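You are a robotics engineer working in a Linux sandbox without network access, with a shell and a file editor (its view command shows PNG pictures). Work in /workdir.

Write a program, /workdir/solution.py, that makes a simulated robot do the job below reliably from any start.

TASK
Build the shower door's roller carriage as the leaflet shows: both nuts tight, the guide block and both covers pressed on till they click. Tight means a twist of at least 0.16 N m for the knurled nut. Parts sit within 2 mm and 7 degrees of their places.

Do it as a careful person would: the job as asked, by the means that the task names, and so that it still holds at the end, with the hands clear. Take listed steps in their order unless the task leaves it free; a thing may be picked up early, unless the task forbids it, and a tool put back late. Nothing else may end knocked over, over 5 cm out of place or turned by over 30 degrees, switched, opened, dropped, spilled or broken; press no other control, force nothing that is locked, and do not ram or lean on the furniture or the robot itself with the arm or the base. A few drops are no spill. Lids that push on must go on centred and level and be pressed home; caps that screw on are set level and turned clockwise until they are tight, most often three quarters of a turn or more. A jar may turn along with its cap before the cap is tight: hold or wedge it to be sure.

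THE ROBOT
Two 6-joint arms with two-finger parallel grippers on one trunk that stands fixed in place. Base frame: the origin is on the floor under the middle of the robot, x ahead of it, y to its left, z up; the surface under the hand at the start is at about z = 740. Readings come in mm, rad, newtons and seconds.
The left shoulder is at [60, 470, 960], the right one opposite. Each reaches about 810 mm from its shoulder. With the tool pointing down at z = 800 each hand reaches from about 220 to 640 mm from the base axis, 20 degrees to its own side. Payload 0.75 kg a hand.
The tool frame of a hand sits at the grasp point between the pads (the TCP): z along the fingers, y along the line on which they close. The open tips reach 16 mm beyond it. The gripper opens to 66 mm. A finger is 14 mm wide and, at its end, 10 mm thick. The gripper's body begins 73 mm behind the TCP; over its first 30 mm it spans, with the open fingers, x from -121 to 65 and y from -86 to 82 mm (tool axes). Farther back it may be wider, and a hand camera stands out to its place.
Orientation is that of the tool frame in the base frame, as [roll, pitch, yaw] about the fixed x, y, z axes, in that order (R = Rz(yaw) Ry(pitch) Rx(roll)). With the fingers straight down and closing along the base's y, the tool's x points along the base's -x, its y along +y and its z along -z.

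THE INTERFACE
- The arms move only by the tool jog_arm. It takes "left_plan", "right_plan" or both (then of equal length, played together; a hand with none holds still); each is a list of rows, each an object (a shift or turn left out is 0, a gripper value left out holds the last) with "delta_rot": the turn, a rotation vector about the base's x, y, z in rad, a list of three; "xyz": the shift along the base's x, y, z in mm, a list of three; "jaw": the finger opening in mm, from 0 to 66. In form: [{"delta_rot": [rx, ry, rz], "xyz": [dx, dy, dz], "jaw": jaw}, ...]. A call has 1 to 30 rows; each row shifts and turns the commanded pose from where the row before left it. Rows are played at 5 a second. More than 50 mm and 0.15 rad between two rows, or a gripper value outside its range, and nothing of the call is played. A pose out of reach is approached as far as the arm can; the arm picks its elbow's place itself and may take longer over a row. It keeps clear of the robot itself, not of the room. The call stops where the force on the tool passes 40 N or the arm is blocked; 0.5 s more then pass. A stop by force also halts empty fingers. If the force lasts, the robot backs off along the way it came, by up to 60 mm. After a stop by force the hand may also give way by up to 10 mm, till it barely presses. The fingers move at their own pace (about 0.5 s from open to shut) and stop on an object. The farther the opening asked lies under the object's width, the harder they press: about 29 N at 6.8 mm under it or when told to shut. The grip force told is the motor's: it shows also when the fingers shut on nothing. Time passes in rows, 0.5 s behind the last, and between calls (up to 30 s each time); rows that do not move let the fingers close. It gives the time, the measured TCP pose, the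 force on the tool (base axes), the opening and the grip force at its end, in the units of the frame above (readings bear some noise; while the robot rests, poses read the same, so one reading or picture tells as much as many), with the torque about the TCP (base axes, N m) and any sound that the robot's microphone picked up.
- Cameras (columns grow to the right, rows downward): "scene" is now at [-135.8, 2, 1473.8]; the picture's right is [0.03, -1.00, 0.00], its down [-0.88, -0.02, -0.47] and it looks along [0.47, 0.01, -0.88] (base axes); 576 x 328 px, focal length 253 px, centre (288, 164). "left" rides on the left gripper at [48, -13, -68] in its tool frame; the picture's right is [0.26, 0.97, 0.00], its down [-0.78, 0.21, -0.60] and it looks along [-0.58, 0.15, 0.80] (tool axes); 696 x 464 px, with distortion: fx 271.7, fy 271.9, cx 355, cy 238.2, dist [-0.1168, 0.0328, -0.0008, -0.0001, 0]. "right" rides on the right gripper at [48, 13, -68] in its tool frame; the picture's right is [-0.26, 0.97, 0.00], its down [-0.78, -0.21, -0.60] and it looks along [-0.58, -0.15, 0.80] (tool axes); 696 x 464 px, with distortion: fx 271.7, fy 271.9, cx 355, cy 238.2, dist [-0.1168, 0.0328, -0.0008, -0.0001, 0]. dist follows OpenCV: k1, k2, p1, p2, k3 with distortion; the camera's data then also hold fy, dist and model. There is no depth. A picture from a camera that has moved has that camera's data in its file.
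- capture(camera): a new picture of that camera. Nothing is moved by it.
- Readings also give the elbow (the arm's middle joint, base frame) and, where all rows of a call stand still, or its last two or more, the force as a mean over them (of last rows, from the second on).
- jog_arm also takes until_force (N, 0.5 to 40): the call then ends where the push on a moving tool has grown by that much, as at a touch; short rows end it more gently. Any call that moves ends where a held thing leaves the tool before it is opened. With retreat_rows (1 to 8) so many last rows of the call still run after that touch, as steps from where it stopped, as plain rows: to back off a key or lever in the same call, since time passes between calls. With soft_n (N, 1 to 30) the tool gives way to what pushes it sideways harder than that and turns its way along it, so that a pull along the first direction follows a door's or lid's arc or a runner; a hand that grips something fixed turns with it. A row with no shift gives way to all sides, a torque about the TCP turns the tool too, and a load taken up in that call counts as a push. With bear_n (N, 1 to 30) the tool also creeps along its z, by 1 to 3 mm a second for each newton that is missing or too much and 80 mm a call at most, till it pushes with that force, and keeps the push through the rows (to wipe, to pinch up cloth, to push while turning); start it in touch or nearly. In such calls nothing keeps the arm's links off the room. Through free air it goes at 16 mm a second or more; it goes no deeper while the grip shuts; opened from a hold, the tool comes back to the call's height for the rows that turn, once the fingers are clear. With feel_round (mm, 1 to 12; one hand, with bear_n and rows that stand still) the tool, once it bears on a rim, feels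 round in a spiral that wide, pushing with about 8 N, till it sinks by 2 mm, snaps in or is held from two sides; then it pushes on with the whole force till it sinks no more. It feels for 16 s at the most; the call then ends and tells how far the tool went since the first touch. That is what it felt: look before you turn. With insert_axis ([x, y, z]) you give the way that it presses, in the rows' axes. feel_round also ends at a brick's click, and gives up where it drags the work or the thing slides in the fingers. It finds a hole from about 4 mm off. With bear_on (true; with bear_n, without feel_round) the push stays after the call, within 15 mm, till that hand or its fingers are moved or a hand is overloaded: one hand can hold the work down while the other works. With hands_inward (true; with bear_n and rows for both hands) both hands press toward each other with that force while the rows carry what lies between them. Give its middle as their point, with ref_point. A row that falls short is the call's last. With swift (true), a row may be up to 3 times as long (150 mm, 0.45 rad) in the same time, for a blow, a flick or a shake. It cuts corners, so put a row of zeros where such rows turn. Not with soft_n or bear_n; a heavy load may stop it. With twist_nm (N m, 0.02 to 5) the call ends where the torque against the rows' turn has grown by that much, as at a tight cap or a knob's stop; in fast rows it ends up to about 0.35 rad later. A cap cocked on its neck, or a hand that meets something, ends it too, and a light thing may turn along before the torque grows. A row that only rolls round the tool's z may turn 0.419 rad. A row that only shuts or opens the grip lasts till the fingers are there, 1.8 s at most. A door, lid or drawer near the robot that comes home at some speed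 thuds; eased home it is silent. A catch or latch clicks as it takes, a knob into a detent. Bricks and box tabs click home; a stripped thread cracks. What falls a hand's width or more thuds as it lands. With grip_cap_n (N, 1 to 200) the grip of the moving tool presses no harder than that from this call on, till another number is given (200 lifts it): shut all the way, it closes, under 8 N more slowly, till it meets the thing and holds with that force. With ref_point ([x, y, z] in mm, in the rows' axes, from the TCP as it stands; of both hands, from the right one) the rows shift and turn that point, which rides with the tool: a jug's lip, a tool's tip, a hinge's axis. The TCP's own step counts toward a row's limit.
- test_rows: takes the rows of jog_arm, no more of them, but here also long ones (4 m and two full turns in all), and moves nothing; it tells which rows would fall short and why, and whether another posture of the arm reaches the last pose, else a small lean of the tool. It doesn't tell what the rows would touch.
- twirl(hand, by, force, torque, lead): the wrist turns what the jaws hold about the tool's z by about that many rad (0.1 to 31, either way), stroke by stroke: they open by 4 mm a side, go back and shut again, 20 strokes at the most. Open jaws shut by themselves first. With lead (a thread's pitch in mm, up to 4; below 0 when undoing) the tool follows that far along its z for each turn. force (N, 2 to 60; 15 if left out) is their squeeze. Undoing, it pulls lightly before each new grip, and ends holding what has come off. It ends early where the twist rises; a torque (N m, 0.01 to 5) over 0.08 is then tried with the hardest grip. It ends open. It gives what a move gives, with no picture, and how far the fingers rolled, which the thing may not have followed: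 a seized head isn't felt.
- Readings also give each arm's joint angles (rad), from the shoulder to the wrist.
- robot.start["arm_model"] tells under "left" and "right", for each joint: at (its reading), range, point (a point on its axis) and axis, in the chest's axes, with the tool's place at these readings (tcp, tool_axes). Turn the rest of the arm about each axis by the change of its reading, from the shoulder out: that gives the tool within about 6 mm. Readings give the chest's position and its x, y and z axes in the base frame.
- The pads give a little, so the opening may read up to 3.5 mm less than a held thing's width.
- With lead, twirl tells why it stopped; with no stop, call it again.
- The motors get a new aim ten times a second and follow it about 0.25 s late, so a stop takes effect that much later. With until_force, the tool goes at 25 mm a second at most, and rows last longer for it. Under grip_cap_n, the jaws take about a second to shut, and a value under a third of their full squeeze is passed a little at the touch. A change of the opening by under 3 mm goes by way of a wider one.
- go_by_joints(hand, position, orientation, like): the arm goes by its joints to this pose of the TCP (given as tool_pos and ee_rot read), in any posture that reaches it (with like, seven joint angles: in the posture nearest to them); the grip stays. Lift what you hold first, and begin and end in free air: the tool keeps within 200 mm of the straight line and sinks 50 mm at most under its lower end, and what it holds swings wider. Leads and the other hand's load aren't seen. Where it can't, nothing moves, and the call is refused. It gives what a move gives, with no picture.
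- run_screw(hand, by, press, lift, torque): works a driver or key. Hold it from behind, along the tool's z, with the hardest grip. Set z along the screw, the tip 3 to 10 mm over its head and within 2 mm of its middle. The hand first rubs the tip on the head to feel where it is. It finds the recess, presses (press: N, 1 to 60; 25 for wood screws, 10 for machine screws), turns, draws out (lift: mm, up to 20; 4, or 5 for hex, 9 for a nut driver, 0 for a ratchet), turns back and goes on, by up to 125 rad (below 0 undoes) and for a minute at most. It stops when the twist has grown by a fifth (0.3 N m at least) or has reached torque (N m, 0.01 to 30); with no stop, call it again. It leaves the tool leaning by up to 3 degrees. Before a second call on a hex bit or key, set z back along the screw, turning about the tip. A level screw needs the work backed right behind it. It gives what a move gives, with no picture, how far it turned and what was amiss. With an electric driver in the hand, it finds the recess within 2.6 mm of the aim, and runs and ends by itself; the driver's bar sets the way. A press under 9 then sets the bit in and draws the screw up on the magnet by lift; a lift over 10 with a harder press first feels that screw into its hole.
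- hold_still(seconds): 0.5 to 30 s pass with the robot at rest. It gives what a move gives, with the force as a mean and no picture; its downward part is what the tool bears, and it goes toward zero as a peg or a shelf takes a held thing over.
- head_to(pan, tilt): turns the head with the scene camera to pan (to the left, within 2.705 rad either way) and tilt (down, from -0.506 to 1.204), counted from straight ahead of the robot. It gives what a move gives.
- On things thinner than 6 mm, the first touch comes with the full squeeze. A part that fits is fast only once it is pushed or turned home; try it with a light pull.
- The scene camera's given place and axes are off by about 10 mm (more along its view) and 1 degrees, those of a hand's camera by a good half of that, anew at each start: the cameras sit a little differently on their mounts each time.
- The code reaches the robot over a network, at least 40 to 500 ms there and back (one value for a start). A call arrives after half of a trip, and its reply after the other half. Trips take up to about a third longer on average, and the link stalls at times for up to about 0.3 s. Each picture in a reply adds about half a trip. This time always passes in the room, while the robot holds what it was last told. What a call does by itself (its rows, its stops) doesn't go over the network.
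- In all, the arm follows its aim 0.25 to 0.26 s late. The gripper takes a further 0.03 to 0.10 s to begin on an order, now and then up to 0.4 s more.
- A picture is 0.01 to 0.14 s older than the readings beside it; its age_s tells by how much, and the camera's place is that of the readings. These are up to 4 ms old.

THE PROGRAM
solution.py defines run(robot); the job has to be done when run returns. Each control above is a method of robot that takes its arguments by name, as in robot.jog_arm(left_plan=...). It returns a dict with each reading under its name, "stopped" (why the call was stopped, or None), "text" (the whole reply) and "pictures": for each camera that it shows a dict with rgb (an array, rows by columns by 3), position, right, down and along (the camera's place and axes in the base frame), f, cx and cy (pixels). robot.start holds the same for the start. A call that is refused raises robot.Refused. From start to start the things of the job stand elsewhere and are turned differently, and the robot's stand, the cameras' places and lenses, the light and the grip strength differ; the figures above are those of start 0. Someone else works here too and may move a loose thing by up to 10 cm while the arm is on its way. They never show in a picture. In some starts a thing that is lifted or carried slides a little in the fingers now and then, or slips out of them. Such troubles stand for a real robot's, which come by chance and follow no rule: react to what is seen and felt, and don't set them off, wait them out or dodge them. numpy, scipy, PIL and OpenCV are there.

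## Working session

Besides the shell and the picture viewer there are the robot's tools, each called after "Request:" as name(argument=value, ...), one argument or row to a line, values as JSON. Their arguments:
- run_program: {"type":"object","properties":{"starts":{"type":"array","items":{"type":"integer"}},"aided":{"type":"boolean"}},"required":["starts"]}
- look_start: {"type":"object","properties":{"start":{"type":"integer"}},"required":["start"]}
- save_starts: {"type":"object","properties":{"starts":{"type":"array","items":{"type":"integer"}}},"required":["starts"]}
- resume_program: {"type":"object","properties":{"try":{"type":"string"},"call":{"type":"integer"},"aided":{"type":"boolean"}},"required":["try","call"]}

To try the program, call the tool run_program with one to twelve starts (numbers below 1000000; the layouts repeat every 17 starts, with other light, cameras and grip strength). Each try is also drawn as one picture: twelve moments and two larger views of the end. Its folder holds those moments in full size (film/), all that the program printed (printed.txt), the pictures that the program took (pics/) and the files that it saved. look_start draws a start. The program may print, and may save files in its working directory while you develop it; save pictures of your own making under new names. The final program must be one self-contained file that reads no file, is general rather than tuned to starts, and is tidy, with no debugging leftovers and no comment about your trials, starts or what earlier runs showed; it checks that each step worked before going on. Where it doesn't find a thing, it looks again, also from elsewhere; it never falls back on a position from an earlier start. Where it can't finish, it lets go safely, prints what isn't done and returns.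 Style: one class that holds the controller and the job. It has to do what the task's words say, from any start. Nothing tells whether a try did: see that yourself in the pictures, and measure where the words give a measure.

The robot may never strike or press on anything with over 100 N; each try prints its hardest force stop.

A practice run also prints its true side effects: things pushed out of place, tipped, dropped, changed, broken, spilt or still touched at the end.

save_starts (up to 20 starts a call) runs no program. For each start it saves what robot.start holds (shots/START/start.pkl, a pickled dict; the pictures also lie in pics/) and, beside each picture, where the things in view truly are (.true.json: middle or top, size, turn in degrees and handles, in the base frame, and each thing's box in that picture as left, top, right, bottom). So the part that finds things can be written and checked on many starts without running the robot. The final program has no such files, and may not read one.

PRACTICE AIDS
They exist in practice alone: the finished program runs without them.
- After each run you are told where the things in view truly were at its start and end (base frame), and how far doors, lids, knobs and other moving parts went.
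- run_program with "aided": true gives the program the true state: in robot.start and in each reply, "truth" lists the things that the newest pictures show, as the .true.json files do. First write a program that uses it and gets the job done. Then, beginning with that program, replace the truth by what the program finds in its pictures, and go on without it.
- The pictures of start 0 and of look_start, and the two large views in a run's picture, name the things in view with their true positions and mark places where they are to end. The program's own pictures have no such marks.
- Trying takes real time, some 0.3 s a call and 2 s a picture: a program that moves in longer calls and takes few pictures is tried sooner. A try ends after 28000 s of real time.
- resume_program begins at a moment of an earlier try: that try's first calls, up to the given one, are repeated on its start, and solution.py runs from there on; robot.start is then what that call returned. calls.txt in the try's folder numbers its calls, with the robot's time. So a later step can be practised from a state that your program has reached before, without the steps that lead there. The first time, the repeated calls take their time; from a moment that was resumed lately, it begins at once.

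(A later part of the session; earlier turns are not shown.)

```bash
cd /workdir/dev; sed -n 481,971p p3_job.py
```

```text
        near_views = [view for arm in self.arms[::-1] for view in self.study_plate(arm)]
        if self.plate.votes < 0:
            self.plate.pose = self.plate.pose @ pose_of(rotation=rot_z(np.pi))
        self.map_parts(views, near_views)
        nearest = min(part.pose[0, 3] for part in self.loose + [self.plate]
                      if part is self.plate or part.evidence > 0.5)
        self.front = max(nearest + 10.0, SLAB_FRONT + 90.0)

    def map_parts(self, views, near_views):
        """Finds the parts in the views, and calibrates on them too."""
        for view in views:
            view.pose = self.camera(view.arm, view.q)
            for fit, part in self.note_parts(view):
                self.add_sighting(view, fit, part)
        self.calibrate()
        for reach in (8.0, 3.2):
            self.sightings = [seen for seen in self.sightings if seen.thing is self.plate]
            for view in views + near_views:
                view.pose = self.camera(view.arm, view.q)
                for part in self.found():
                    if distance(part.pose, view.pose) < 260.0:
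                        fit = fit_part(view, part.kind, part.pose, reach, sink=3.0)
                        if fit.seen > 0.7 and fit.match > 0.55 and looks_like(view, part.kind, fit.pose):
                            self.add_sighting(view, fit, part)
            self.calibrate()

    # ------------------------------------------------------------ planning

    def on_plate(self, place, height):
        return self.plate.pose @ pose_of((*place, height))

    def off_plate(self, points, plate=None):
        """How far these points lie outside the plate, seen from above."""
        local = apply(np.linalg.inv(self.plate.pose if plate is None else plate), points)
        return (np.abs(local[..., :2]) - PLATE_HALF).max(-1)

    def open_places(self, kind):
        done = [part.place for part in self.fitted if part.kind == kind and part.home]
        return [place for place in places_for(kind) if place not in done]

    def obstacles(self, ignore):
        """What stands on the table besides this part, as rows of x, y, radius and top height."""
        posts = [(place, 5.0, AXLE_TOP) for place in AXLES] + [(PEG, 6.0, PEG_TOP)]
        posts += [(part.place, extent(part.kind), part.foot + PARTS[part.kind].height) for part in self.fitted]
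        rows = [(*self.on_plate(place, 0.0)[:2, 3], radius, top) for place, radius, top in posts
                if place != ignore.place]
        rows += [(*part.pose[:2, 3], extent(part.kind), PARTS[part.kind].height)
                 for part in self.found() if part is not ignore]
        return np.array(rows)

    def clearance(self, points, obstacles):
        """The least gap between these points and the obstacles, the plate or the slab."""
        height = points[:, 2] - TABLE
        beside = np.linalg.norm(points[:, None, :2] - obstacles[:, :2], axis=-1) - obstacles[:, 2]
        return min(np.maximum(beside, height[:, None] - obstacles[:, 3]).min(), off_slab(points),
                   np.maximum(self.off_plate(points), height - PLATE_TOP + 6.0).min())

    def room(self, spots, part):
        """How much room is left around a part that is put at these spots."""
        obstacles = self.obstacles(part)
        beside = np.linalg.norm(spots[:, None, :2] - obstacles[:, :2], axis=-1) - obstacles[:, 2]
        return np.minimum(beside.min(1), self.off_plate(spots)) - extent(part.kind)

    def rate_grasp(self, arm, part, yaw, lean, obstacles):
        """How well the hand gets at a part in this way; None if the arm does not reach."""
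        tool = grasp_pose(part.kind, part.pose, yaw, lean)
        if not self.reaches(arm, tool):
            return None
        points = apply(tool, hand_points(gap_for(part.kind)))
        gap = min(self.clearance(points, obstacles), apply(tool, BODY)[:, 2].min() - TABLE - 5.0)
        score = -0.8 * abs(wrap(yaw - self.outward(arm, part.pose)))
        if part.place and part.kind != "plate":
            if not self.reaches(arm, grasp_pose(part.kind, self.lookout(part.kind, part.place, yaw), yaw, lean)):
                return None
            score += 2.0 * abs(np.sin(yaw - heading(self.plate.pose[:, 0])))
            score += 0.3 * min(0.0, off_slab(points - 25.0 * UP) - 5.0)
        else:
            gap = min(gap, self.clearance(apply(drawn_back(tool, 30.0), hand_points(OPEN)), obstacles))
        score += min(gap, 5.0) + 0.3 * min(gap, 14.0)
        return SimpleNamespace(arm=arm, part=part, yaw=yaw, lean=lean, gap=gap, score=score)

    def best_grasp(self, arm, part, lean=0.0):
        """The best way in which this hand gets at a part, or None."""
        sides = PARTS[part.kind].sides
        yaws = (heading(part.pose[:, 0]) + np.arange(sides) * 2 * np.pi / sides if sides
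                else self.outward(arm, part.pose) + np.arange(-10, 11) * np.pi / 12)
        obstacles = self.obstacles(part)
        grasps = (self.rate_grasp(arm, part, yaw, lean, obstacles) for yaw in yaws)
        return best(grasp for grasp in grasps if grasp and grasp.gap > 0.5)

    def plan_put_down(self, arm, part, lean, takers):
        """How this hand sets a part down at a free spot that one of the takers reaches upright."""
        spots = grid(np.arange(self.front, 530.0, 12.0), np.arange(-300.0, 301.0, 12.0), [TABLE]).reshape(-1, 3)
        out = {each.hand: np.linalg.norm(spots[:, :2] - SHOULDER[each.hand][:2], axis=1) for each in self.arms}
        room, spare = self.room(spots, part), REACH - 15.0 - np.min([out[each.hand] for each in takers], axis=0)
        usable = (room > 15.0) & (spare > 0.0) & (out[arm.hand] < REACH - 12.0 + 185.0 * abs(np.sin(lean)))
        merit = (0.2 * np.minimum(room, 45.0) + 0.05 * np.minimum(spare, 30.0)
                 - 0.008 * np.linalg.norm(spots - part.pose[:3, 3], axis=1))
        puts = []
        for index in sorted(np.flatnonzero(usable), key=lambda i: -merit[i])[:3]:
            yaw = self.outward(arm, pose_of(spots[index])) + (2.5 if lean < 0 else 0.0)
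            there = SimpleNamespace(kind=part.kind, place=None, pose=pose_of(spots[index], rot_z(yaw)))
            puts.append(self.best_grasp(arm, there, lean))
            if puts[-1]:
                puts[-1].score += merit[index]
        return best(puts)

    def plan_relay(self, part, takers):
        """How to bring a part within the upright reach of one of the takers, or None."""
        plans = []
        for arm in self.arms:
            for lean in LEANS:
                grasp = self.best_grasp(arm, part, lean)
                put = grasp and self.plan_put_down(arm, part, lean, takers)
                if put:
                    plans.append(SimpleNamespace(grasp=grasp, put=put, score=grasp.score + put.score - 12.0 * abs(lean)))
        return best(plans)

    def plan_step(self, kind):
        """Which part of a kind to take next and where to put it: on the plate, or else nearer to it."""
        places = self.open_places(kind)
        parts = self.found([kind])[:len(places)]
        plans, takers = [], []
        for place in places:
            there = SimpleNamespace(kind=kind, place=place, pose=self.on_plate(place, PARTS[kind].seat))
            puts = [put for put in (self.best_grasp(arm, there) for arm in self.arms) if put]
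            takers += [put.arm for put in puts]
            for put in puts:
                plans += [SimpleNamespace(grasp=grasp, put=put, score=grasp.score + put.score - 8.0 * len(puts))
                          for grasp in (self.best_grasp(put.arm, part) for part in parts) if grasp]
        if takers and not plans:
            plans = [self.plan_relay(part, takers) for part in parts]
        if best(plans) is None:
            raise Unfinished(f"no hand can bring a {kind} to its place")
        return best(plans)

    # ------------------------------------------------------------ picking up and putting down

    def holds(self, arm):
        return arm.held is not None and -5.0 < arm.opening - 2 * PARTS[arm.held.kind].radius < 2.5

    def shut_on(self, arm, part, tool):
        """Brings the open fingers to this pose around a part and shuts them; tells whether they hold it."""
        self.settle(arm, tool[:3, 3], 1.5, min(PARTS[part.kind].tips, 2.2))
        self.set_jaw(arm, 2 * PARTS[part.kind].radius - 10.0)
        arm.held = SimpleNamespace(kind=part.kind, pose=between_pads(np.linalg.inv(self.tool(arm)) @ part.pose))
        return self.holds(arm)

    def take(self, grasp):
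        """Goes to a part, measures it from close by and grips it; tells whether the hand holds it."""
        arm, part, shape = grasp.arm, grasp.part, PARTS[grasp.part.kind]

        def tool_at(height):
            if shape.sides:
                grasp.yaw += wrap(heading(part.pose[:, 0]) - grasp.yaw, 2 * np.pi / shape.sides)
            return drawn_back(grasp_pose(part.kind, part.pose, grasp.yaw, grasp.lean), height)

        above = shape.height - shape.tips
        clear = AXLE_TOP + TABLE - part.pose[2, 3] + 12.0 if part.place else above + 24.0
        self.travel(arm, tool_at(clear), CRUISE, OPEN)
        view = self.look(arm)
        if not self.spot_part(view, part, 8.8):
            part.evidence, self.last_seen = 0.0, part.pose
            return False
        self.note_parts(view)
        checked = self.rate_grasp(arm, part, grasp.yaw, grasp.lean, self.obstacles(part))
        if checked and checked.gap < -1.0:
            return False
        self.follow(arm, [tool_at(above + 6.0)], gap_for(part.kind), pace=12.0)
        self.settle(arm, tool_at(above + 6.0)[:3, 3], 2.5, 5.0)
        self.follow(arm, [tool_at(0.5)], pace=6.0)
        if self.spot_part(self.look(arm), part, 3.2) and self.shut_on(arm, part, tool_at(0.0)):
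            return True
        self.let_go(arm, part.kind)
        return False

    def let_go(self, arm, kind, rise=40.0):
        """Stops pushing, opens the fingers and lifts them clear."""
        arm.held = None
        self.play(arm, [arm.q + arm.sag], rest=1)
        self.set_jaw(arm, gap_for(kind))
        if rise:
            self.follow(arm, [self.within_reach(arm, drawn_back(self.tool(arm), rise))], pace=12.0)

    def carrying(self, arm, pose, yaw):
        """The tool's pose, turned to about this yaw, that puts the held part at this pose."""
        grip, sides = np.linalg.inv(arm.held.pose), PARTS[arm.held.kind].sides
        spin = yaw + np.pi / 2 - heading((pose @ grip)[:, 1])
        if sides:
            spin -= wrap(spin, 2 * np.pi / sides)
        return pose @ pose_of(rotation=rot_z(spin)) @ grip

    def carry(self, arm, pose, yaw):
        """Carries the held part to this pose, just high enough to clear what lies between.

        Tells whether the hand still holds it.
        """
        way = np.linspace(self.tip(arm), pose[:3, 3], 40)
        height = AXLE_TOP + 4.0 if self.off_plate(way).min() < 50.0 else PARTS["block"].height
        hang = self.tool(arm)[2, 3] - way[0, 2]
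        self.travel(arm, self.carrying(arm, pose, yaw), TABLE + height + 12.0 + hang)
        return self.holds(arm)

    def pick(self, grasp):
        """Takes a loose part and lifts it; tells whether the hand holds it."""
        if not self.take(grasp):
            return False
        arm = grasp.arm
        self.loose = [part for part in self.loose if part is not grasp.part]
        self.follow(arm, [self.within_reach(arm, drawn_back(self.tool(arm), 30.0))], pace=12.0)
        return self.holds(arm)

    def put_down(self, put):
        """Sets the held part down on the table, unless the spot turns out to be taken."""
        arm, part = put.arm, put.part
        if not self.carry(arm, raised(part.pose, 40.0), put.yaw):
            return
        self.note_parts(self.look(arm))
        if self.room(part.pose[None, :3, 3], part)[0] < 8.0:
            return
        self.follow(arm, [self.carrying(arm, raised(part.pose, 6.0), put.yaw)], pace=12.0)
        self.follow(arm, [self.carrying(arm, raised(part.pose, -2.5), put.yaw)], pace=4.0, free=False)
        if self.holds(arm):
            part.pose, part.evidence = level(self.tool(arm) @ arm.held.pose), 1.0
            self.loose.append(part)
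            self.let_go(arm, part.kind)

    def empty_hand(self, arm, lean=0.0):
        """Sets down what the hand still holds, or notes where it lost it."""
        for _ in range(3):
            if self.holds(arm):
                part = SimpleNamespace(kind=arm.held.kind, place=None, pose=level(pose_of(self.tip(arm))))
                put = self.plan_put_down(arm, part, lean, self.arms)
                if put:
                    self.put_down(put)
        if arm.held:
            self.last_seen = level(pose_of(self.tip(arm)))
            self.let_go(arm, arm.held.kind)

    # ------------------------------------------------------------ moving the plate

    def overreach(self, plate):
        """By how much the farthest post on a plate at this pose is too far from the nearer arm."""
        posts = apply(plate, [(*place, 0.0) for place in AXLES + (PEG,)])[:, :2]
        out = [np.linalg.norm(posts - SHOULDER[hand][:2], axis=1) for hand in HANDS]
        return np.min(out, axis=0).max() - (REACH - 9.0)

    def plan_slide(self):
        """The least move of the plate over free table that brings it within reach, or None."""
        parts = self.found()
        middles = np.array([part.pose[:3, 3] for part in parts]).reshape(-1, 3)
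        radii = np.array([extent(part.kind) for part in parts])
        steps = np.arange(-100.0, 101.0, 5.0)
        moves = grid(steps, steps, [0.0], [0.0], [0.0], np.arange(-3, 4) * 0.08).reshape(-1, 6)
        for move in sorted(moves, key=lambda move: np.linalg.norm(move * (1, 1, 0, 0, 0, 120))):
            goal = nudged(self.plate.pose, move)
            if self.overreach(goal) < -12.0 and all(
                    np.all(self.off_plate(middles, nudged(self.plate.pose, share * move)) - radii > 18.0 * share)
                    for share in (1.0, 0.67, 0.33)):
                return goal
        return None

    def bring_plate_near(self):
        """Slides the plate a little if a post on it is beyond the reach of both arms."""
        for _ in range(3):
            if self.overreach(self.plate.pose) < 0.0:
                return
            goal, grasps = self.plan_slide(), []
            for place in ((x, 0.0) for x in (-72.0, -26.0, 0.0, 26.0, 72.0)):
                part = SimpleNamespace(kind="plate", place=place, pose=self.on_plate(place, 0.0))
                for arm, lean in product(self.arms, LEANS[:6]):
                    grasps.append(self.best_grasp(arm, part, lean))
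                    if grasps[-1]:
                        grasps[-1].score -= 8.0 * lean + 0.03 * abs(place[0])
            grasp = best(grasps)
            if goal is None or grasp is None:
                return
            if self.take(grasp):
                self.drag(grasp.arm, goal @ np.linalg.inv(self.plate.pose))
            if self.spot_plate(self.view_of(grasp.arm, self.plate.pose, 0.0, 0.0, 200.0)) is None:
                self.recover_plate(grasp.arm)

    def drag(self, arm, move):
        """Moves the gripped plate over the table by this much and lets it go."""
        start = self.tool(arm)
        step = difference(raised(move @ start, 1.0), start)
        count = int(np.linalg.norm(step[:3]) / 8.0) + 1
        for share in np.minimum(np.arange(1, count + 4) / count, 1.0):
            miss = self.joints(arm, nudged(start, share * step)) - arm.q
            command = self.commanded(arm)
            if self.play(arm, [command + miss * part for part in (0.33, 0.67, 1.0)], rest=2):
                break
        moved = self.tool(arm) @ np.linalg.inv(start)
        self.plate.pose = level(moved @ self.plate.pose)
        self.let_go(arm, "plate", AXLE_TOP + 14.0)

    # ------------------------------------------------------------ fitting

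    def lookout(self, kind, place, yaw):
        """Where a held part leaves its place on the plate in the camera's view."""
        ahead = rot_z(yaw)[:, 0] * (14.0 + 0.9 * PARTS[kind].radius)
        return nudged(self.on_plate(place, AXLE_TOP + 22.0), ahead)

    def find_place(self, arm, place, yaw):
        """Looks past the held part at the plate; gives the pose of the place under it, or None."""
        if not self.carry(arm, self.lookout(arm.held.kind, place, yaw), yaw):
            return None
        known = self.plate.pose
        seen = self.spot_plate(self.look(arm))
        if seen is None:
            self.recover_plate(arm)
            return None
        target = seen @ pose_of((*place, 0.0))
        return level(target, target[2, 3]) if distance(known, seen) < 15.0 else None

    def wiggle(self, arm):
        angle = PARTS[arm.held.kind].wiggle
        if angle:
            self.roll(arm, [angle, -angle, 0.0], 0.14)

    def enter(self, arm, mouth, pecks):
        """Pecks at the top of a post until the held part slips onto it; tells whether it did.

        Each miss makes the spots around it less likely, and the next peck goes to the likeliest.
        """
        steps = np.arange(-5.0, 5.01, 0.25)
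        spots = grid(steps, steps, [0.0])[:, :, 0]
        odds = (1 + ((spots @ self.tool(arm)[:3, :2] / (1.2, 0.9)) ** 2).sum(-1) / 4) ** -3.0
        for _ in range(pecks):
            aim = mouth + spots[np.unravel_index(cv2.GaussianBlur(odds, (0, 0), 3.0).argmax(), odds.shape)]
            for _ in range(3):
                off = self.tip(arm) - aim
                if off[2] > 2.0 and np.hypot(*off[:2]) < 0.9:
                    break
                self.ease(arm, [np.r_[self.tip(arm)[:2], aim[2] + 3.5], aim + 4.0 * UP])
            self.ease(arm, [aim + 3.0 * UP, aim + UP, aim - 0.5 * UP], force=4.0)
            off = self.tip(arm) - mouth
            if off[2] > -4.0 and self.holds(arm):
                self.wiggle(arm)
            if self.tip(arm)[2] < mouth[2] - 4.0 or self.clicked or not self.holds(arm):
                return self.holds(arm)
            away = np.linalg.norm(spots[..., :2] - off[:2], axis=-1)
            odds *= 1.0 - 0.85 / (1.0 + np.exp((away - 1.2) / 0.3))
        return False

    def lower(self, arm, target, yaw, foot):
        """Slides the held part down its post to about this height; tells whether it got there."""
        stalls = 0
        while self.holds(arm) and stalls < 5:
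            height = self.tip(arm)[2] - target[2, 3]
            if height < foot + 4.0:
                return True
            self.press(arm, self.carrying(arm, raised(target, max(height - 9.0, foot)), yaw), 2.0 + stalls)
            if self.tip(arm)[2] - target[2, 3] > height - 2.0 and self.holds(arm):
                stalls += 1
                self.wiggle(arm)
        return False

    def push_home(self, arm, target, yaw):
        """Pushes the held part onto its seat, harder and harder if it has to click."""
        kind = arm.held.kind
        seated = self.carrying(arm, raised(target, PARTS[kind].seat), yaw)
        for force in (4.0, 6.0, 8.0, 10.0, 13.0) if kind in SNAPPING else (2.0, 4.0):
            self.press(arm, seated, force)
            height = self.tip(arm)[2] - target[2, 3]
            if self.clicked if kind in SNAPPING else height < PARTS[kind].seat + 1.0:
                return True
            if not self.holds(arm):
                return False
            self.wiggle(arm)
        return self.clicked if kind in SNAPPING else height < PARTS[kind].seat + 3.0

    def tighten(self, arm):
        """Turns the nut on in small steps; tells whether it resists as a tight one does."""
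        twists = []
        for _ in range(6):
            self.roll(arm, [0.1], 0.05)
            twists.append(arm.twist)
            if len(twists) == 3 and np.mean(twists) < 0.7 * TWIST_HOME:
                break
        return np.mean(twists) > TWIST_HOME and max(twists) > TWIST_TIGHT

    def stroke(self, arm, nut):
        """Turns the held nut as far as the wrist goes while pressing the plate to the table.

        Tells whether it came tight. Near its seat the twist is read at short intervals.
        """
        self.press(arm, self.tool(arm), 1.5)
        while arm.q[5] < STROKE[1] - 0.1 and self.holds(arm):
            free_run = (nut.foot - PARTS["nut"].seat - 1.6) * 2 * np.pi / PITCH
            angle = min(STROKE[1] - arm.q[5], 2.6, max(free_run, 0.45))
            self.roll(arm, [angle], 0.3 if angle > 0.5 else 0.12)
            nut.foot = max(nut.foot - angle * PITCH / (2 * np.pi), PARTS["nut"].seat)
            if arm.twist > TWIST_HOME and self.tighten(arm):
                return True
        return False

    def screw(self, arm, nut):
        """Runs the held nut down its thread, stroke by stroke; tells whether it came tight."""
        for _ in range(14):
            if self.stroke(arm, nut):
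                nut.foot = PARTS["nut"].seat
                return True
            drift = self.tip(arm) - self.on_plate(nut.place, 0.0)[:3, 3]
            self.plate.pose = level(nudged(self.plate.pose, drift))
            self.let_go(arm, "nut", rise=0.0)
            self.roll(arm, np.linspace(0.0, STROKE[0] - self.commanded(arm)[5], 4)[1:], 0.4)
            self.spot_plate(self.look(arm))
            nut.pose = self.on_plate(nut.place, nut.foot)
            yaw = heading(self.tool(arm)[:, 1]) - np.pi / 2
            tool = grasp_pose("nut", self.on_plate(nut.place, STROKE_TIPS - PARTS["nut"].tips), yaw, 0.0)
            if not self.shut_on(arm, nut, tool):
                return False
        return False

    def finish(self, arm, part, target, yaw):
        """Brings a held part that is on its post home, lets it go and checks it."""
        kind, shape = part.kind, PARTS[part.kind]
        if kind == "nut":
            self.lower(arm, target, yaw, part.foot)
            home = self.holds(arm) and self.screw(arm, part)
        else:
            home = self.lower(arm, target, yaw, shape.seat + 2.0 * (kind in SNAPPING))
            home = self.holds(arm) and self.push_home(arm, target, yaw)
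        self.let_go(arm, kind, TABLE + AXLE_TOP + 50.0 - self.tool(arm)[2, 3])
        self.inspect(arm, part, home)

    def inspect(self, arm, part, home):
        """Looks whether a part is on its post and at which height."""
        view = self.look(arm)
        self.spot_plate(view)
        part.home = home

    def install(self, put):
        """Fits the held part at its place on the plate."""
        arm, kind, place = put.arm, put.part.kind, put.part.place
        for _ in range(3):
            target = self.find_place(arm, place, put.yaw)
            if target is None:
                return
            self.clicked = False
            heights = AXLE_TOP + 12.0, PARTS[kind].mouth + 6.0
            self.follow(arm, [self.carrying(arm, raised(target, height), put.yaw) for height in heights], pace=10.0)
            if not self.holds(arm):
                return
            self.look(arm)
            if self.enter(arm, target[:3, 3] + PARTS[kind].mouth * UP, 12):
                foot = THREAD_TOP if kind == "nut" else PARTS[kind].seat
                self.fitted.append(SimpleNamespace(kind=kind, place=place, foot=foot, home=False))
                self.finish(arm, self.fitted[-1], target, put.yaw)
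                return
            if not self.holds(arm):
                return

    # ------------------------------------------------------------ the job

    def advance(self, kind):
        """Makes one move towards having the parts of this kind fitted."""
        self.bring_plate_near()
        if any(not part.home for part in self.fitted):
            raise Unfinished(f"a {kind} did not go home")
        self.search_parts(kind, len(self.open_places(kind)))
        plan = self.plan_step(kind)
        if self.pick(plan.grasp):
            (self.install if plan.put.part.place else self.put_down)(plan.put)
        self.empty_hand(plan.grasp.arm, plan.grasp.lean)

    def build(self):
        self.survey()
        for kind in STEPS:
            for _ in range(14):
                if self.open_places(kind):
                    self.advance(kind)
            if self.open_places(kind):
                raise Unfinished(f"a {kind} could not be fitted")

    def run(self):
        try:
            self.build()
        except (Unfinished, self.robot.Refused) as trouble:
            left = [f"{len(self.open_places(kind))} x {kind}" for kind in STEPS if self.open_places(kind)]
            print(f"Stopped: {trouble}. Not fitted: {', '.join(left)}.")
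        else:
            print("The carriage is built.")
        for arm in self.arms:
            self.empty_hand(arm)
            self.park(arm)


def run(robot):
    CarriageBuilder(robot).run()
```

```bash
cd /workdir/dev; cat dbg.py dbgc.py full.py mk.py off.py errs.py t19.py
```

```text
# ================================================================ DEBUG WRAPPER
import pickle, time, base64, traceback, copy
np.set_printoptions(precision=2, suppress=True, linewidth=200)


class Spy:
    def __init__(s, robot):
        s.r = robot; s.start = robot.start; s.Refused = robot.Refused; s.log = []; s.n = 0; s.truth = robot.start.get('truth'); s.tag = ''
    def __getattr__(s, name):
        def call(**k):
            o = getattr(s.r, name)(**k); s.n += 1
            if o.get('truth'): s.truth = o['truth']
            d = {a: b for a, b in o.items() if a != 'pictures'}; d.update(n=s.n, call=name, args=k, tag=s.tag); s.log.append(d)
            if o.get('stopped'): print(f'[{s.n}] STOPPED', o['stopped'])
            for l in o['text'].splitlines():
                if 'sound' in l.lower() or 'heard' in l.lower() or 'short' in l.lower(): print(f'[{s.n}]', l[:200])
            return o
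        return call


def overlay(v, items, name, zoom=2):
    im = cv2.resize(np.clip(v.image[..., ::-1], 0, 255).astype(np.uint8), None, fx=zoom, fy=zoom, interpolation=cv2.INTER_CUBIC)
    for outline, pose, col in items:
        P = apply(pose, outline(apply(np.linalg.inv(pose), v.pose[:3, 3]))[:, :3])
        if len(P):
            for u in project(v, P)[shows(v, P)]: cv2.circle(im, tuple(np.round((u + .5) * zoom - .5).astype(int)), 1, col, -1)
    cv2.imwrite(name + '.jpg', im, [1, 88])


def checkpoint(b, label=''):
    d = {k: v for k, v in vars(b).items() if k != 'robot'}; d['reply'] = {k: v for k, v in b.reply.items() if k != 'pictures'}
    pickle.dump(d, open(f'state_{b.robot.n}.pkl', 'wb')); print(f'[{b.robot.n}] checkpoint {label}')


def near_truth(b, kind, pose):
    T = [t for t in (b.robot.truth or []) if kind in t['name'].split()]
    return min(T, key=lambda t: np.linalg.norm(np.array(t['centre'][:2]) - pose[:2, 3])) if T else None


def run(robot):
    spy = Spy(robot)
    if STATE:
        b = Dbg.__new__(Dbg); vars(b).update(pickle.loads(base64.b64decode(STATE[1]))); spy.n = STATE[0]; b.robot = spy
    else: b = Dbg(spy)
    t = time.process_time()
    try:
        main(b)
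    except Exception:
        traceback.print_exc(file=__import__('sys').stdout)
    print('calls', spy.n, 'cpu %.0f' % (time.process_time() - t))
    pickle.dump(spy.log, open('log.pkl', 'wb'))
class Dbg(CarriageBuilder):
    def say(s,*a): print(f'[{s.robot.n}]',*a)
    def survey(s):
        if s.plate is None: super().survey(); s.say('survey t',s.reply['clock'],'plate',s.plate.pose[:2,3],'%.1f'%np.degrees(heading(s.plate.pose[:,0])),'votes %.2f'%s.plate.votes,[(p.kind,*p.pose[:2,3].astype(int).tolist(),round(float(p.evidence),1)) for p in s.loose])
    def advance(s,kind):
        checkpoint(s,f'==== {kind} t={s.reply["clock"]}'); super().advance(kind)
    def plan_step(s,kind):
        p=super().plan_step(kind); g,u=p.grasp,p.put
        s.say('plan',kind,g.arm.hand,g.part.pose[:2,3],'yaw %.2f lean %.2f gap %.1f'%(wrap(g.yaw-s.outward(g.arm,g.part.pose)),g.lean,g.gap),'->',u.part.place or u.part.pose[:2,3],'yaw %.2f gap %.1f'%(wrap(u.yaw-s.outward(u.arm,u.part.pose)),u.gap)); return p
    def spot_part(s,view,part,reach):
        old=part.pose; ok=super().spot_part(view,part,reach)
        if part.kind=='plate': return ok
        f=fit_part(view,part.kind,old,reach,.03)
        s.say('spot',part.kind,ok,'m%.2f s%.2f'%(f.match,f.seen),(f.pose-old)[:2,3],'in tool',(np.linalg.inv(s.tool(view.arm,view.q))@part.pose)[:3,3])
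        overlay(view,[(part_outline(part.kind),f.pose,(0,0,255))],f'v{s.robot.n}_spot'); return ok
    def measure_held(s,view):
        free=view.free.copy(); old=view.arm.held.pose; f=super().measure_held(view); h=view.arm.held
        s.say('held',h.kind,'m%.2f'%f.match,h.pose[:3,3],difference(f.pose,old)*[1,1,1,57,57,57],'w',view.arm.opening)
        overlay(SimpleNamespace(**{**vars(view),'free':free}),[(part_outline(h.kind),s.tool(view.arm,view.q)@h.pose,(0,0,255))],f'v{s.robot.n}_held'); return f
    def fit_plate(s,view,guess,rough=False):
        f=super().fit_plate(view,guess,rough); s.fits=getattr(s,'fits',[])[-1:]+[None if f is None else 'm%.2f s%.2f'%(f.match,f.seen)]; return f
    def spot_plate(s,view):
        old=s.plate.pose; p=super().spot_plate(view)
        s.say('plate',s.fits,None if p is None else difference(p,old)*[1,1,1,57,57,57])
        overlay(view,[(s.plate_outline(),old if p is None else p,(0,0,255))],f'v{s.robot.n}_plate'); return p
    def settle(s,arm,point,*a):
        n=s.robot.n; e0=s.tip(arm)-point; super().settle(arm,point,*a)
        if s.robot.n>n: s.say('settle',s.robot.n-n,e0,'->',s.tip(arm)-point)
    def shut_on(s,arm,part,tool):
        ok=super().shut_on(arm,part,tool); s.say('shut',ok,arm.held.pose[:3,3],'w',arm.opening,'g',s.reply[arm.hand+'_grip_force']); return ok
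    def rel(s,kind,place):
        P=[t for t in s.robot.truth or [] if 'plate' in t['name']]; t=near_truth(s,kind,s.on_plate(place,0))
        if not P or not t: return ''
        T=pose_of((*P[0]['centre'][:2],740),rot_z(np.radians(P[0]['yaw'])))
        return 'true %s foot %.0f tilt %s plate %s %s'%(np.array(t['centre'][:2])-apply(T,(*place,0))[:2],t['foot_top_z'][0]-740,t['tilt'],P[0]['centre'][:2],P[0]['yaw'])
    def install(s,put): s.place=put.part.place; super().install(put)
    def ease(s,arm,points,force=0.):
        super().ease(arm,points,force)
        if force: s.say('  peck off',s.tip(arm)-s.mouth,'Fz',s.reply[arm.hand+'_contact_force'][2],s.rel(arm.held.kind,s.place))
    def wiggle(s,arm):
        super().wiggle(arm); s.say('  wiggle off',s.tip(arm)-s.mouth)
    def enter(s,arm,mouth,*a):
        s.mouth=mouth; n=s.robot.n; ok=super().enter(arm,mouth,*a); s.say('enter',arm.held.kind,ok,s.robot.n-n); return ok
    def press(s,arm,tool,force):
        super().press(arm,tool,force); s.say('  press',force,'at',s.tip(arm)-s.mouth+PARTS[arm.held.kind].mouth*UP,'Fz',s.reply[arm.hand+'_contact_force'][2],'w',arm.opening,s.rel(arm.held.kind,s.place))
    def roll(s,arm,angles,pace):
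        super().roll(arm,angles,pace); s.tw=getattr(s,'tw',[])+[arm.twist]*(len(angles)==1)
    def stroke(s,arm,nut):
        s.tw=[]; ok=super().stroke(arm,nut); s.say('stroke',ok,'foot %.1f'%nut.foot,s.tw,s.tip(arm)-s.mouth+56*UP,s.rel('nut',nut.place)); return ok
    def inspect(s,arm,part,home):
        super().inspect(arm,part,home); s.say('INSPECT',part.kind,home,'->',part.home,s.rel(part.kind,part.place))
    def drag(s,arm,move):
        a=s.plate.pose; super().drag(arm,move); s.say('drag want',difference(move@a,a),'got',difference(s.plate.pose,a))
    def note_parts(s,view):
        n=len(s.loose); r=super().note_parts(view)
        if s.front is not None and len(s.loose)>n: s.say('new parts',[(p.kind,p.pose[:2,3],round(float(p.evidence),2)) for p in s.loose[n:]])
        return r
def main(b):
    b.run()
import sys,base64,re
src=''.join(open('/workdir/dev/'+f).read() for f in('p1_geom.py','p2_vision.py','p3_job.py'))
if len(sys.argv)>1:
    src+=open('/workdir/dev/dbg.py').read()
    st='None'
    if len(sys.argv)>2: st=repr((int(re.findall(r'state_(\d+)',sys.argv[2])[0]),base64.b64encode(open(sys.argv[2],'rb').read()).decode()))
    src+='\nSTATE='+st+'\n'+open('/workdir/dev/dbgc.py').read()+open('/workdir/dev/'+sys.argv[1]).read()
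compile(src,'s','exec'); open('/workdir/solution.py','w').write(src); print(len(src.splitlines()),'lines')
"""offline helpers"""
import sys; sys.path.insert(0,"/workdir/dev")
import pickle,glob,json,sys,time
exec(open('/workdir/dev/p1_geom.py').read()+open('/workdir/dev/p2_vision.py').read())
np.set_printoptions(precision=2,suppress=True,linewidth=220)
import kin, vis
FM=pickle.load(open('/workdir/dev/finger.pkl','rb'))[1]
def oldview(rgb,tool,mount,w):
    img=rgb.astype(np.float32); v=SimpleNamespace(image=img,pose=tool@mount,focal=vis.F,centre=vis.C0,dist=vis.DIST,free=np.pad(np.ones((458,690),np.float32),3))
    for hull in FINGER_HULLS:
        for sd in(-1,1): mask_out(v,apply(tool,finger_points(hull,w,sd)))
    v.wood=wood_colour(v); g=150/v.wood.mean(); v.image*=g; v.wood*=g
    return v
def omount(s,h):
    x=FM[f'{s}{h}']; t,R=vis.nominal(h); return pose_of(t+x[:3],turn(x[3:])@R)
def draw(v,items,zoom=1,tint=True):
    im=np.clip(v.image[...,::-1],0,255).copy()
    if tint: im[v.free<.5]=im[v.free<.5]*.8+[40,0,0]
    im=cv2.resize(im.astype(np.uint8),None,fx=zoom,fy=zoom,interpolation=cv2.INTER_CUBIC if zoom>1 else cv2.INTER_AREA)
    for outline,pose,col in items:
        P=apply(pose,outline(apply(np.linalg.inv(pose),v.pose[:3,3]))[:,:3])
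        for u in project(v,P)[shows(v,P)]: cv2.circle(im,tuple(np.round((u+.5)*zoom-.5).astype(int)),1 if zoom>1.5 else 0,col,-1)
    return im
def sheet(ims,n,f='/tmp/a.png'):
    ims=list(ims); ims+=[ims[0]*0]*(-len(ims)%n); cv2.imwrite(f,np.vstack([np.hstack(ims[i:i+n]) for i in range(0,len(ims),n)]))
exec(open('/workdir/dev/p3_job.py').read())
def rd(d,h): return pose_of(d[h+'_tool_pos'],kin.rpy(d[h+'_ee_rot']))
def gaps(run,s):
    log=pickle.load(open(f'/workdir/runs/{run}/log.pkl','rb')); st=pickle.load(open(f'/workdir/shots/{s}/start.pkl','rb'))
    cmd={h:rd(st,h) for h in HANDS}; out=[]
    for d in log:
        if d['call']!='jog_arm': continue
        for h in HANDS:
            if h+'_plan' in d['args']:
                U=[inverse(h,cmd[h])]
                for r in d['args'][h+'_plan']: cmd[h]=nudged(cmd[h],np.r_[r.get('xyz',[0,0,0]),r.get('delta_rot',[0,0,0])]); U.append(inverse(h,cmd[h]))
                out.append(SimpleNamespace(h=h,n=d['n'],U=np.array(U),q=inverse(h,rd(d,h)),d=d))
    return out
def loadb(run,n=None):
    f=sorted(glob.glob(f'/workdir/runs/{run}/state_*.pkl'),key=lambda f:int(f.split('_')[-1][:-4]))[0] if n is None else f'/workdir/runs/{run}/state_{n}.pkl'
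    b=CarriageBuilder.__new__(CarriageBuilder); vars(b).update(pickle.load(open(f,'rb'))); return b
def caps(run):
    log=pickle.load(open(f'/workdir/runs/{run}/log.pkl','rb')); fs=[f for f in sorted(glob.glob(f'/workdir/runs/{run}/pics/*.png'),key=lambda f:int(f.split('/')[-1].split('_')[0])) if not f.split('/')[-1].startswith('000')]
    out={}; last=None; C=[d for d in log if d['call']=='capture']; fs=fs[len(fs)-len(C):]
    for d in log:
        if d['call']=='capture': out[d['n']]=SimpleNamespace(file=fs[len(out)],hand=d['args']['camera'],read=last,tag=d['tag'],truth=d.get('truth'))
        elif 'left_width' in d: last=d
    return out
def loadview(b,c):
    j=json.load(open(c.file[:-4]+'.json')); j['rgb']=cv2.imread(c.file)[...,::-1]; j['dist']=np.array(j['dist'])
    b.robot=SimpleNamespace(capture=lambda camera:{'pictures':{camera:j}}); arm=b.arms[HANDS.index(c.hand)]
    arm.opening=c.read[c.hand+'_width']; arm.q=inverse(c.hand,rd(c.read,c.hand)); return b.look(arm)
def crop(v,items,centre,half,size=330):
    u=project(v,centre); s=half*272/np.linalg.norm(v.pose[:3,3]-centre); z=size/(2*s)
    M=np.array([[z,0,size/2-z*u[0]],[0,z,size/2-z*u[1]]]); im=cv2.warpAffine(np.clip(v.image[...,::-1],0,255).astype(np.uint8),M,(size,size),flags=cv2.INTER_CUBIC)
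    for outline,pose,col in items:
        P=apply(pose,outline(apply(np.linalg.inv(pose),v.pose[:3,3]))[:,:3])
        for p in project(v,P)[shows(v,P)]: cv2.circle(im,tuple(np.round(M@np.r_[p,1]).astype(int)),1,col,-1)
    return im
from off import *
import re
def vec(s): return np.array(s.split(),float)
for run in sys.argv[1:]:
    run=run.rstrip('/').split('/')[-1]
    log={d['n']:d for d in pickle.load(open(f'/workdir/runs/{run}/log.pkl','rb'))}
    E=[]; out=[]
    for l in open(f'/workdir/runs/{run}/printed.txt'):
        m=re.match(r'\[(\d+)\] plan (\w+) (\w+).*-> .* yaw (\S+)',l)
        if m: kind,hand,yaw=m[2],m[3],m[4]; E=[]
        m=re.match(r'\[(\d+)\] held \w+ m\S+ \[(.*?)\]',l)
        if m: held=vec(m[2])
        m=re.match(r'\[(\d+)\] plate .* \[(.*?)\]$',l)
        if m and not E and 'm0' not in m[2] and 'None' not in m[2]: pl=vec(m[2])
        m=re.match(r'\[(\d+)\]   (peck off|press \S+ at) \[(.*?)\].*true \[(.*?)\]',l)
        if m and len(E)<4: E.append(vec(m[4])-vec(m[3])[:2]); R=rd(log[int(m[1])],hand)[:2,:2]
        if 'peck off' in l: out.append(1)
        if 'INSPECT' in l and E:
            e=np.mean(E,0); print(run,kind.ljust(7),hand.ljust(5),yaw.rjust(5),'pecks',len(out),'err tool',R.T@e,'held',held[:2],'plate',pl[2:5]); out=[]
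from off import *
import re
def on_post(view,kind,post,low,high):
    outline=part_outline(kind); heights=np.arange(low,high,0.4)
    edges=outline(apply(np.linalg.inv(raised(post,low)),view.pose[:3,3]))
    scores=shift_scores(view,edges,post,heights[:,None]*UP)
    fit=fit_outline(view,outline,raised(post,heights[scores.argmax()]),(0.3,0.3,2.0,0.002,0.002,0.002),(2.5,2,1.5))
    return fit.pose[2,3]-post[2,3],fit,scores.max()
ims=[]
for run in ['021_start0','021_start1','021_start10','021_start3','021_start5']:
    C=caps(run); states=sorted(int(f.split('_')[-1][:-4]) for f in glob.glob(f'/workdir/runs/{run}/state_*.pkl'))
    for l in open(f'/workdir/runs/{run}/printed.txt'):
        m=re.match(r'\[(\d+)\] plan (\w+) (\w+).*-> (.*) yaw (\S+)',l)
        if m: kind,hand,pl=m[2],m[3],m[4]
        m=re.match(r'\[(\d+)\] INSPECT.* foot (\d+)',l)
        if m:
            n=int(m[1])
            if n not in states: continue
            b=loadb(run,n); part=b.fitted.pop(); v=loadview(b,C[n]); p=b.spot_plate(v)
            if p is None: print(run,n,kind,'no plate'); continue
            post=p@pose_of((*part.place,0))
            h,f,sc=on_post(v,kind,post,PARTS[kind].seat-4,62)
            # absent test: other axle
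            o=[a for a in places_for(kind) if a!=part.place]; txt=''
            if o and not any(q.kind==kind for q in b.fitted):
                h2,f2,sc2=on_post(v,kind,p@pose_of((*o[0],0)),PARTS[kind].seat-4,62); txt='absent: %.1f m%.2f s%.2f sc%.2f'%(h2,f2.match,f2.seen,sc2)
            print(run,n,kind.ljust(7),'true',m[2],'est %.1f m%.2f s%.2f sc%.2f'%(h,f.match,f.seen,sc),txt)
            if run in('021_start1','021_start0'): ims.append(crop(v,[(part_outline(kind),f.pose,(0,0,255))],f.pose[:3,3]+8*UP,36,270))
sheet(ims,6)
```

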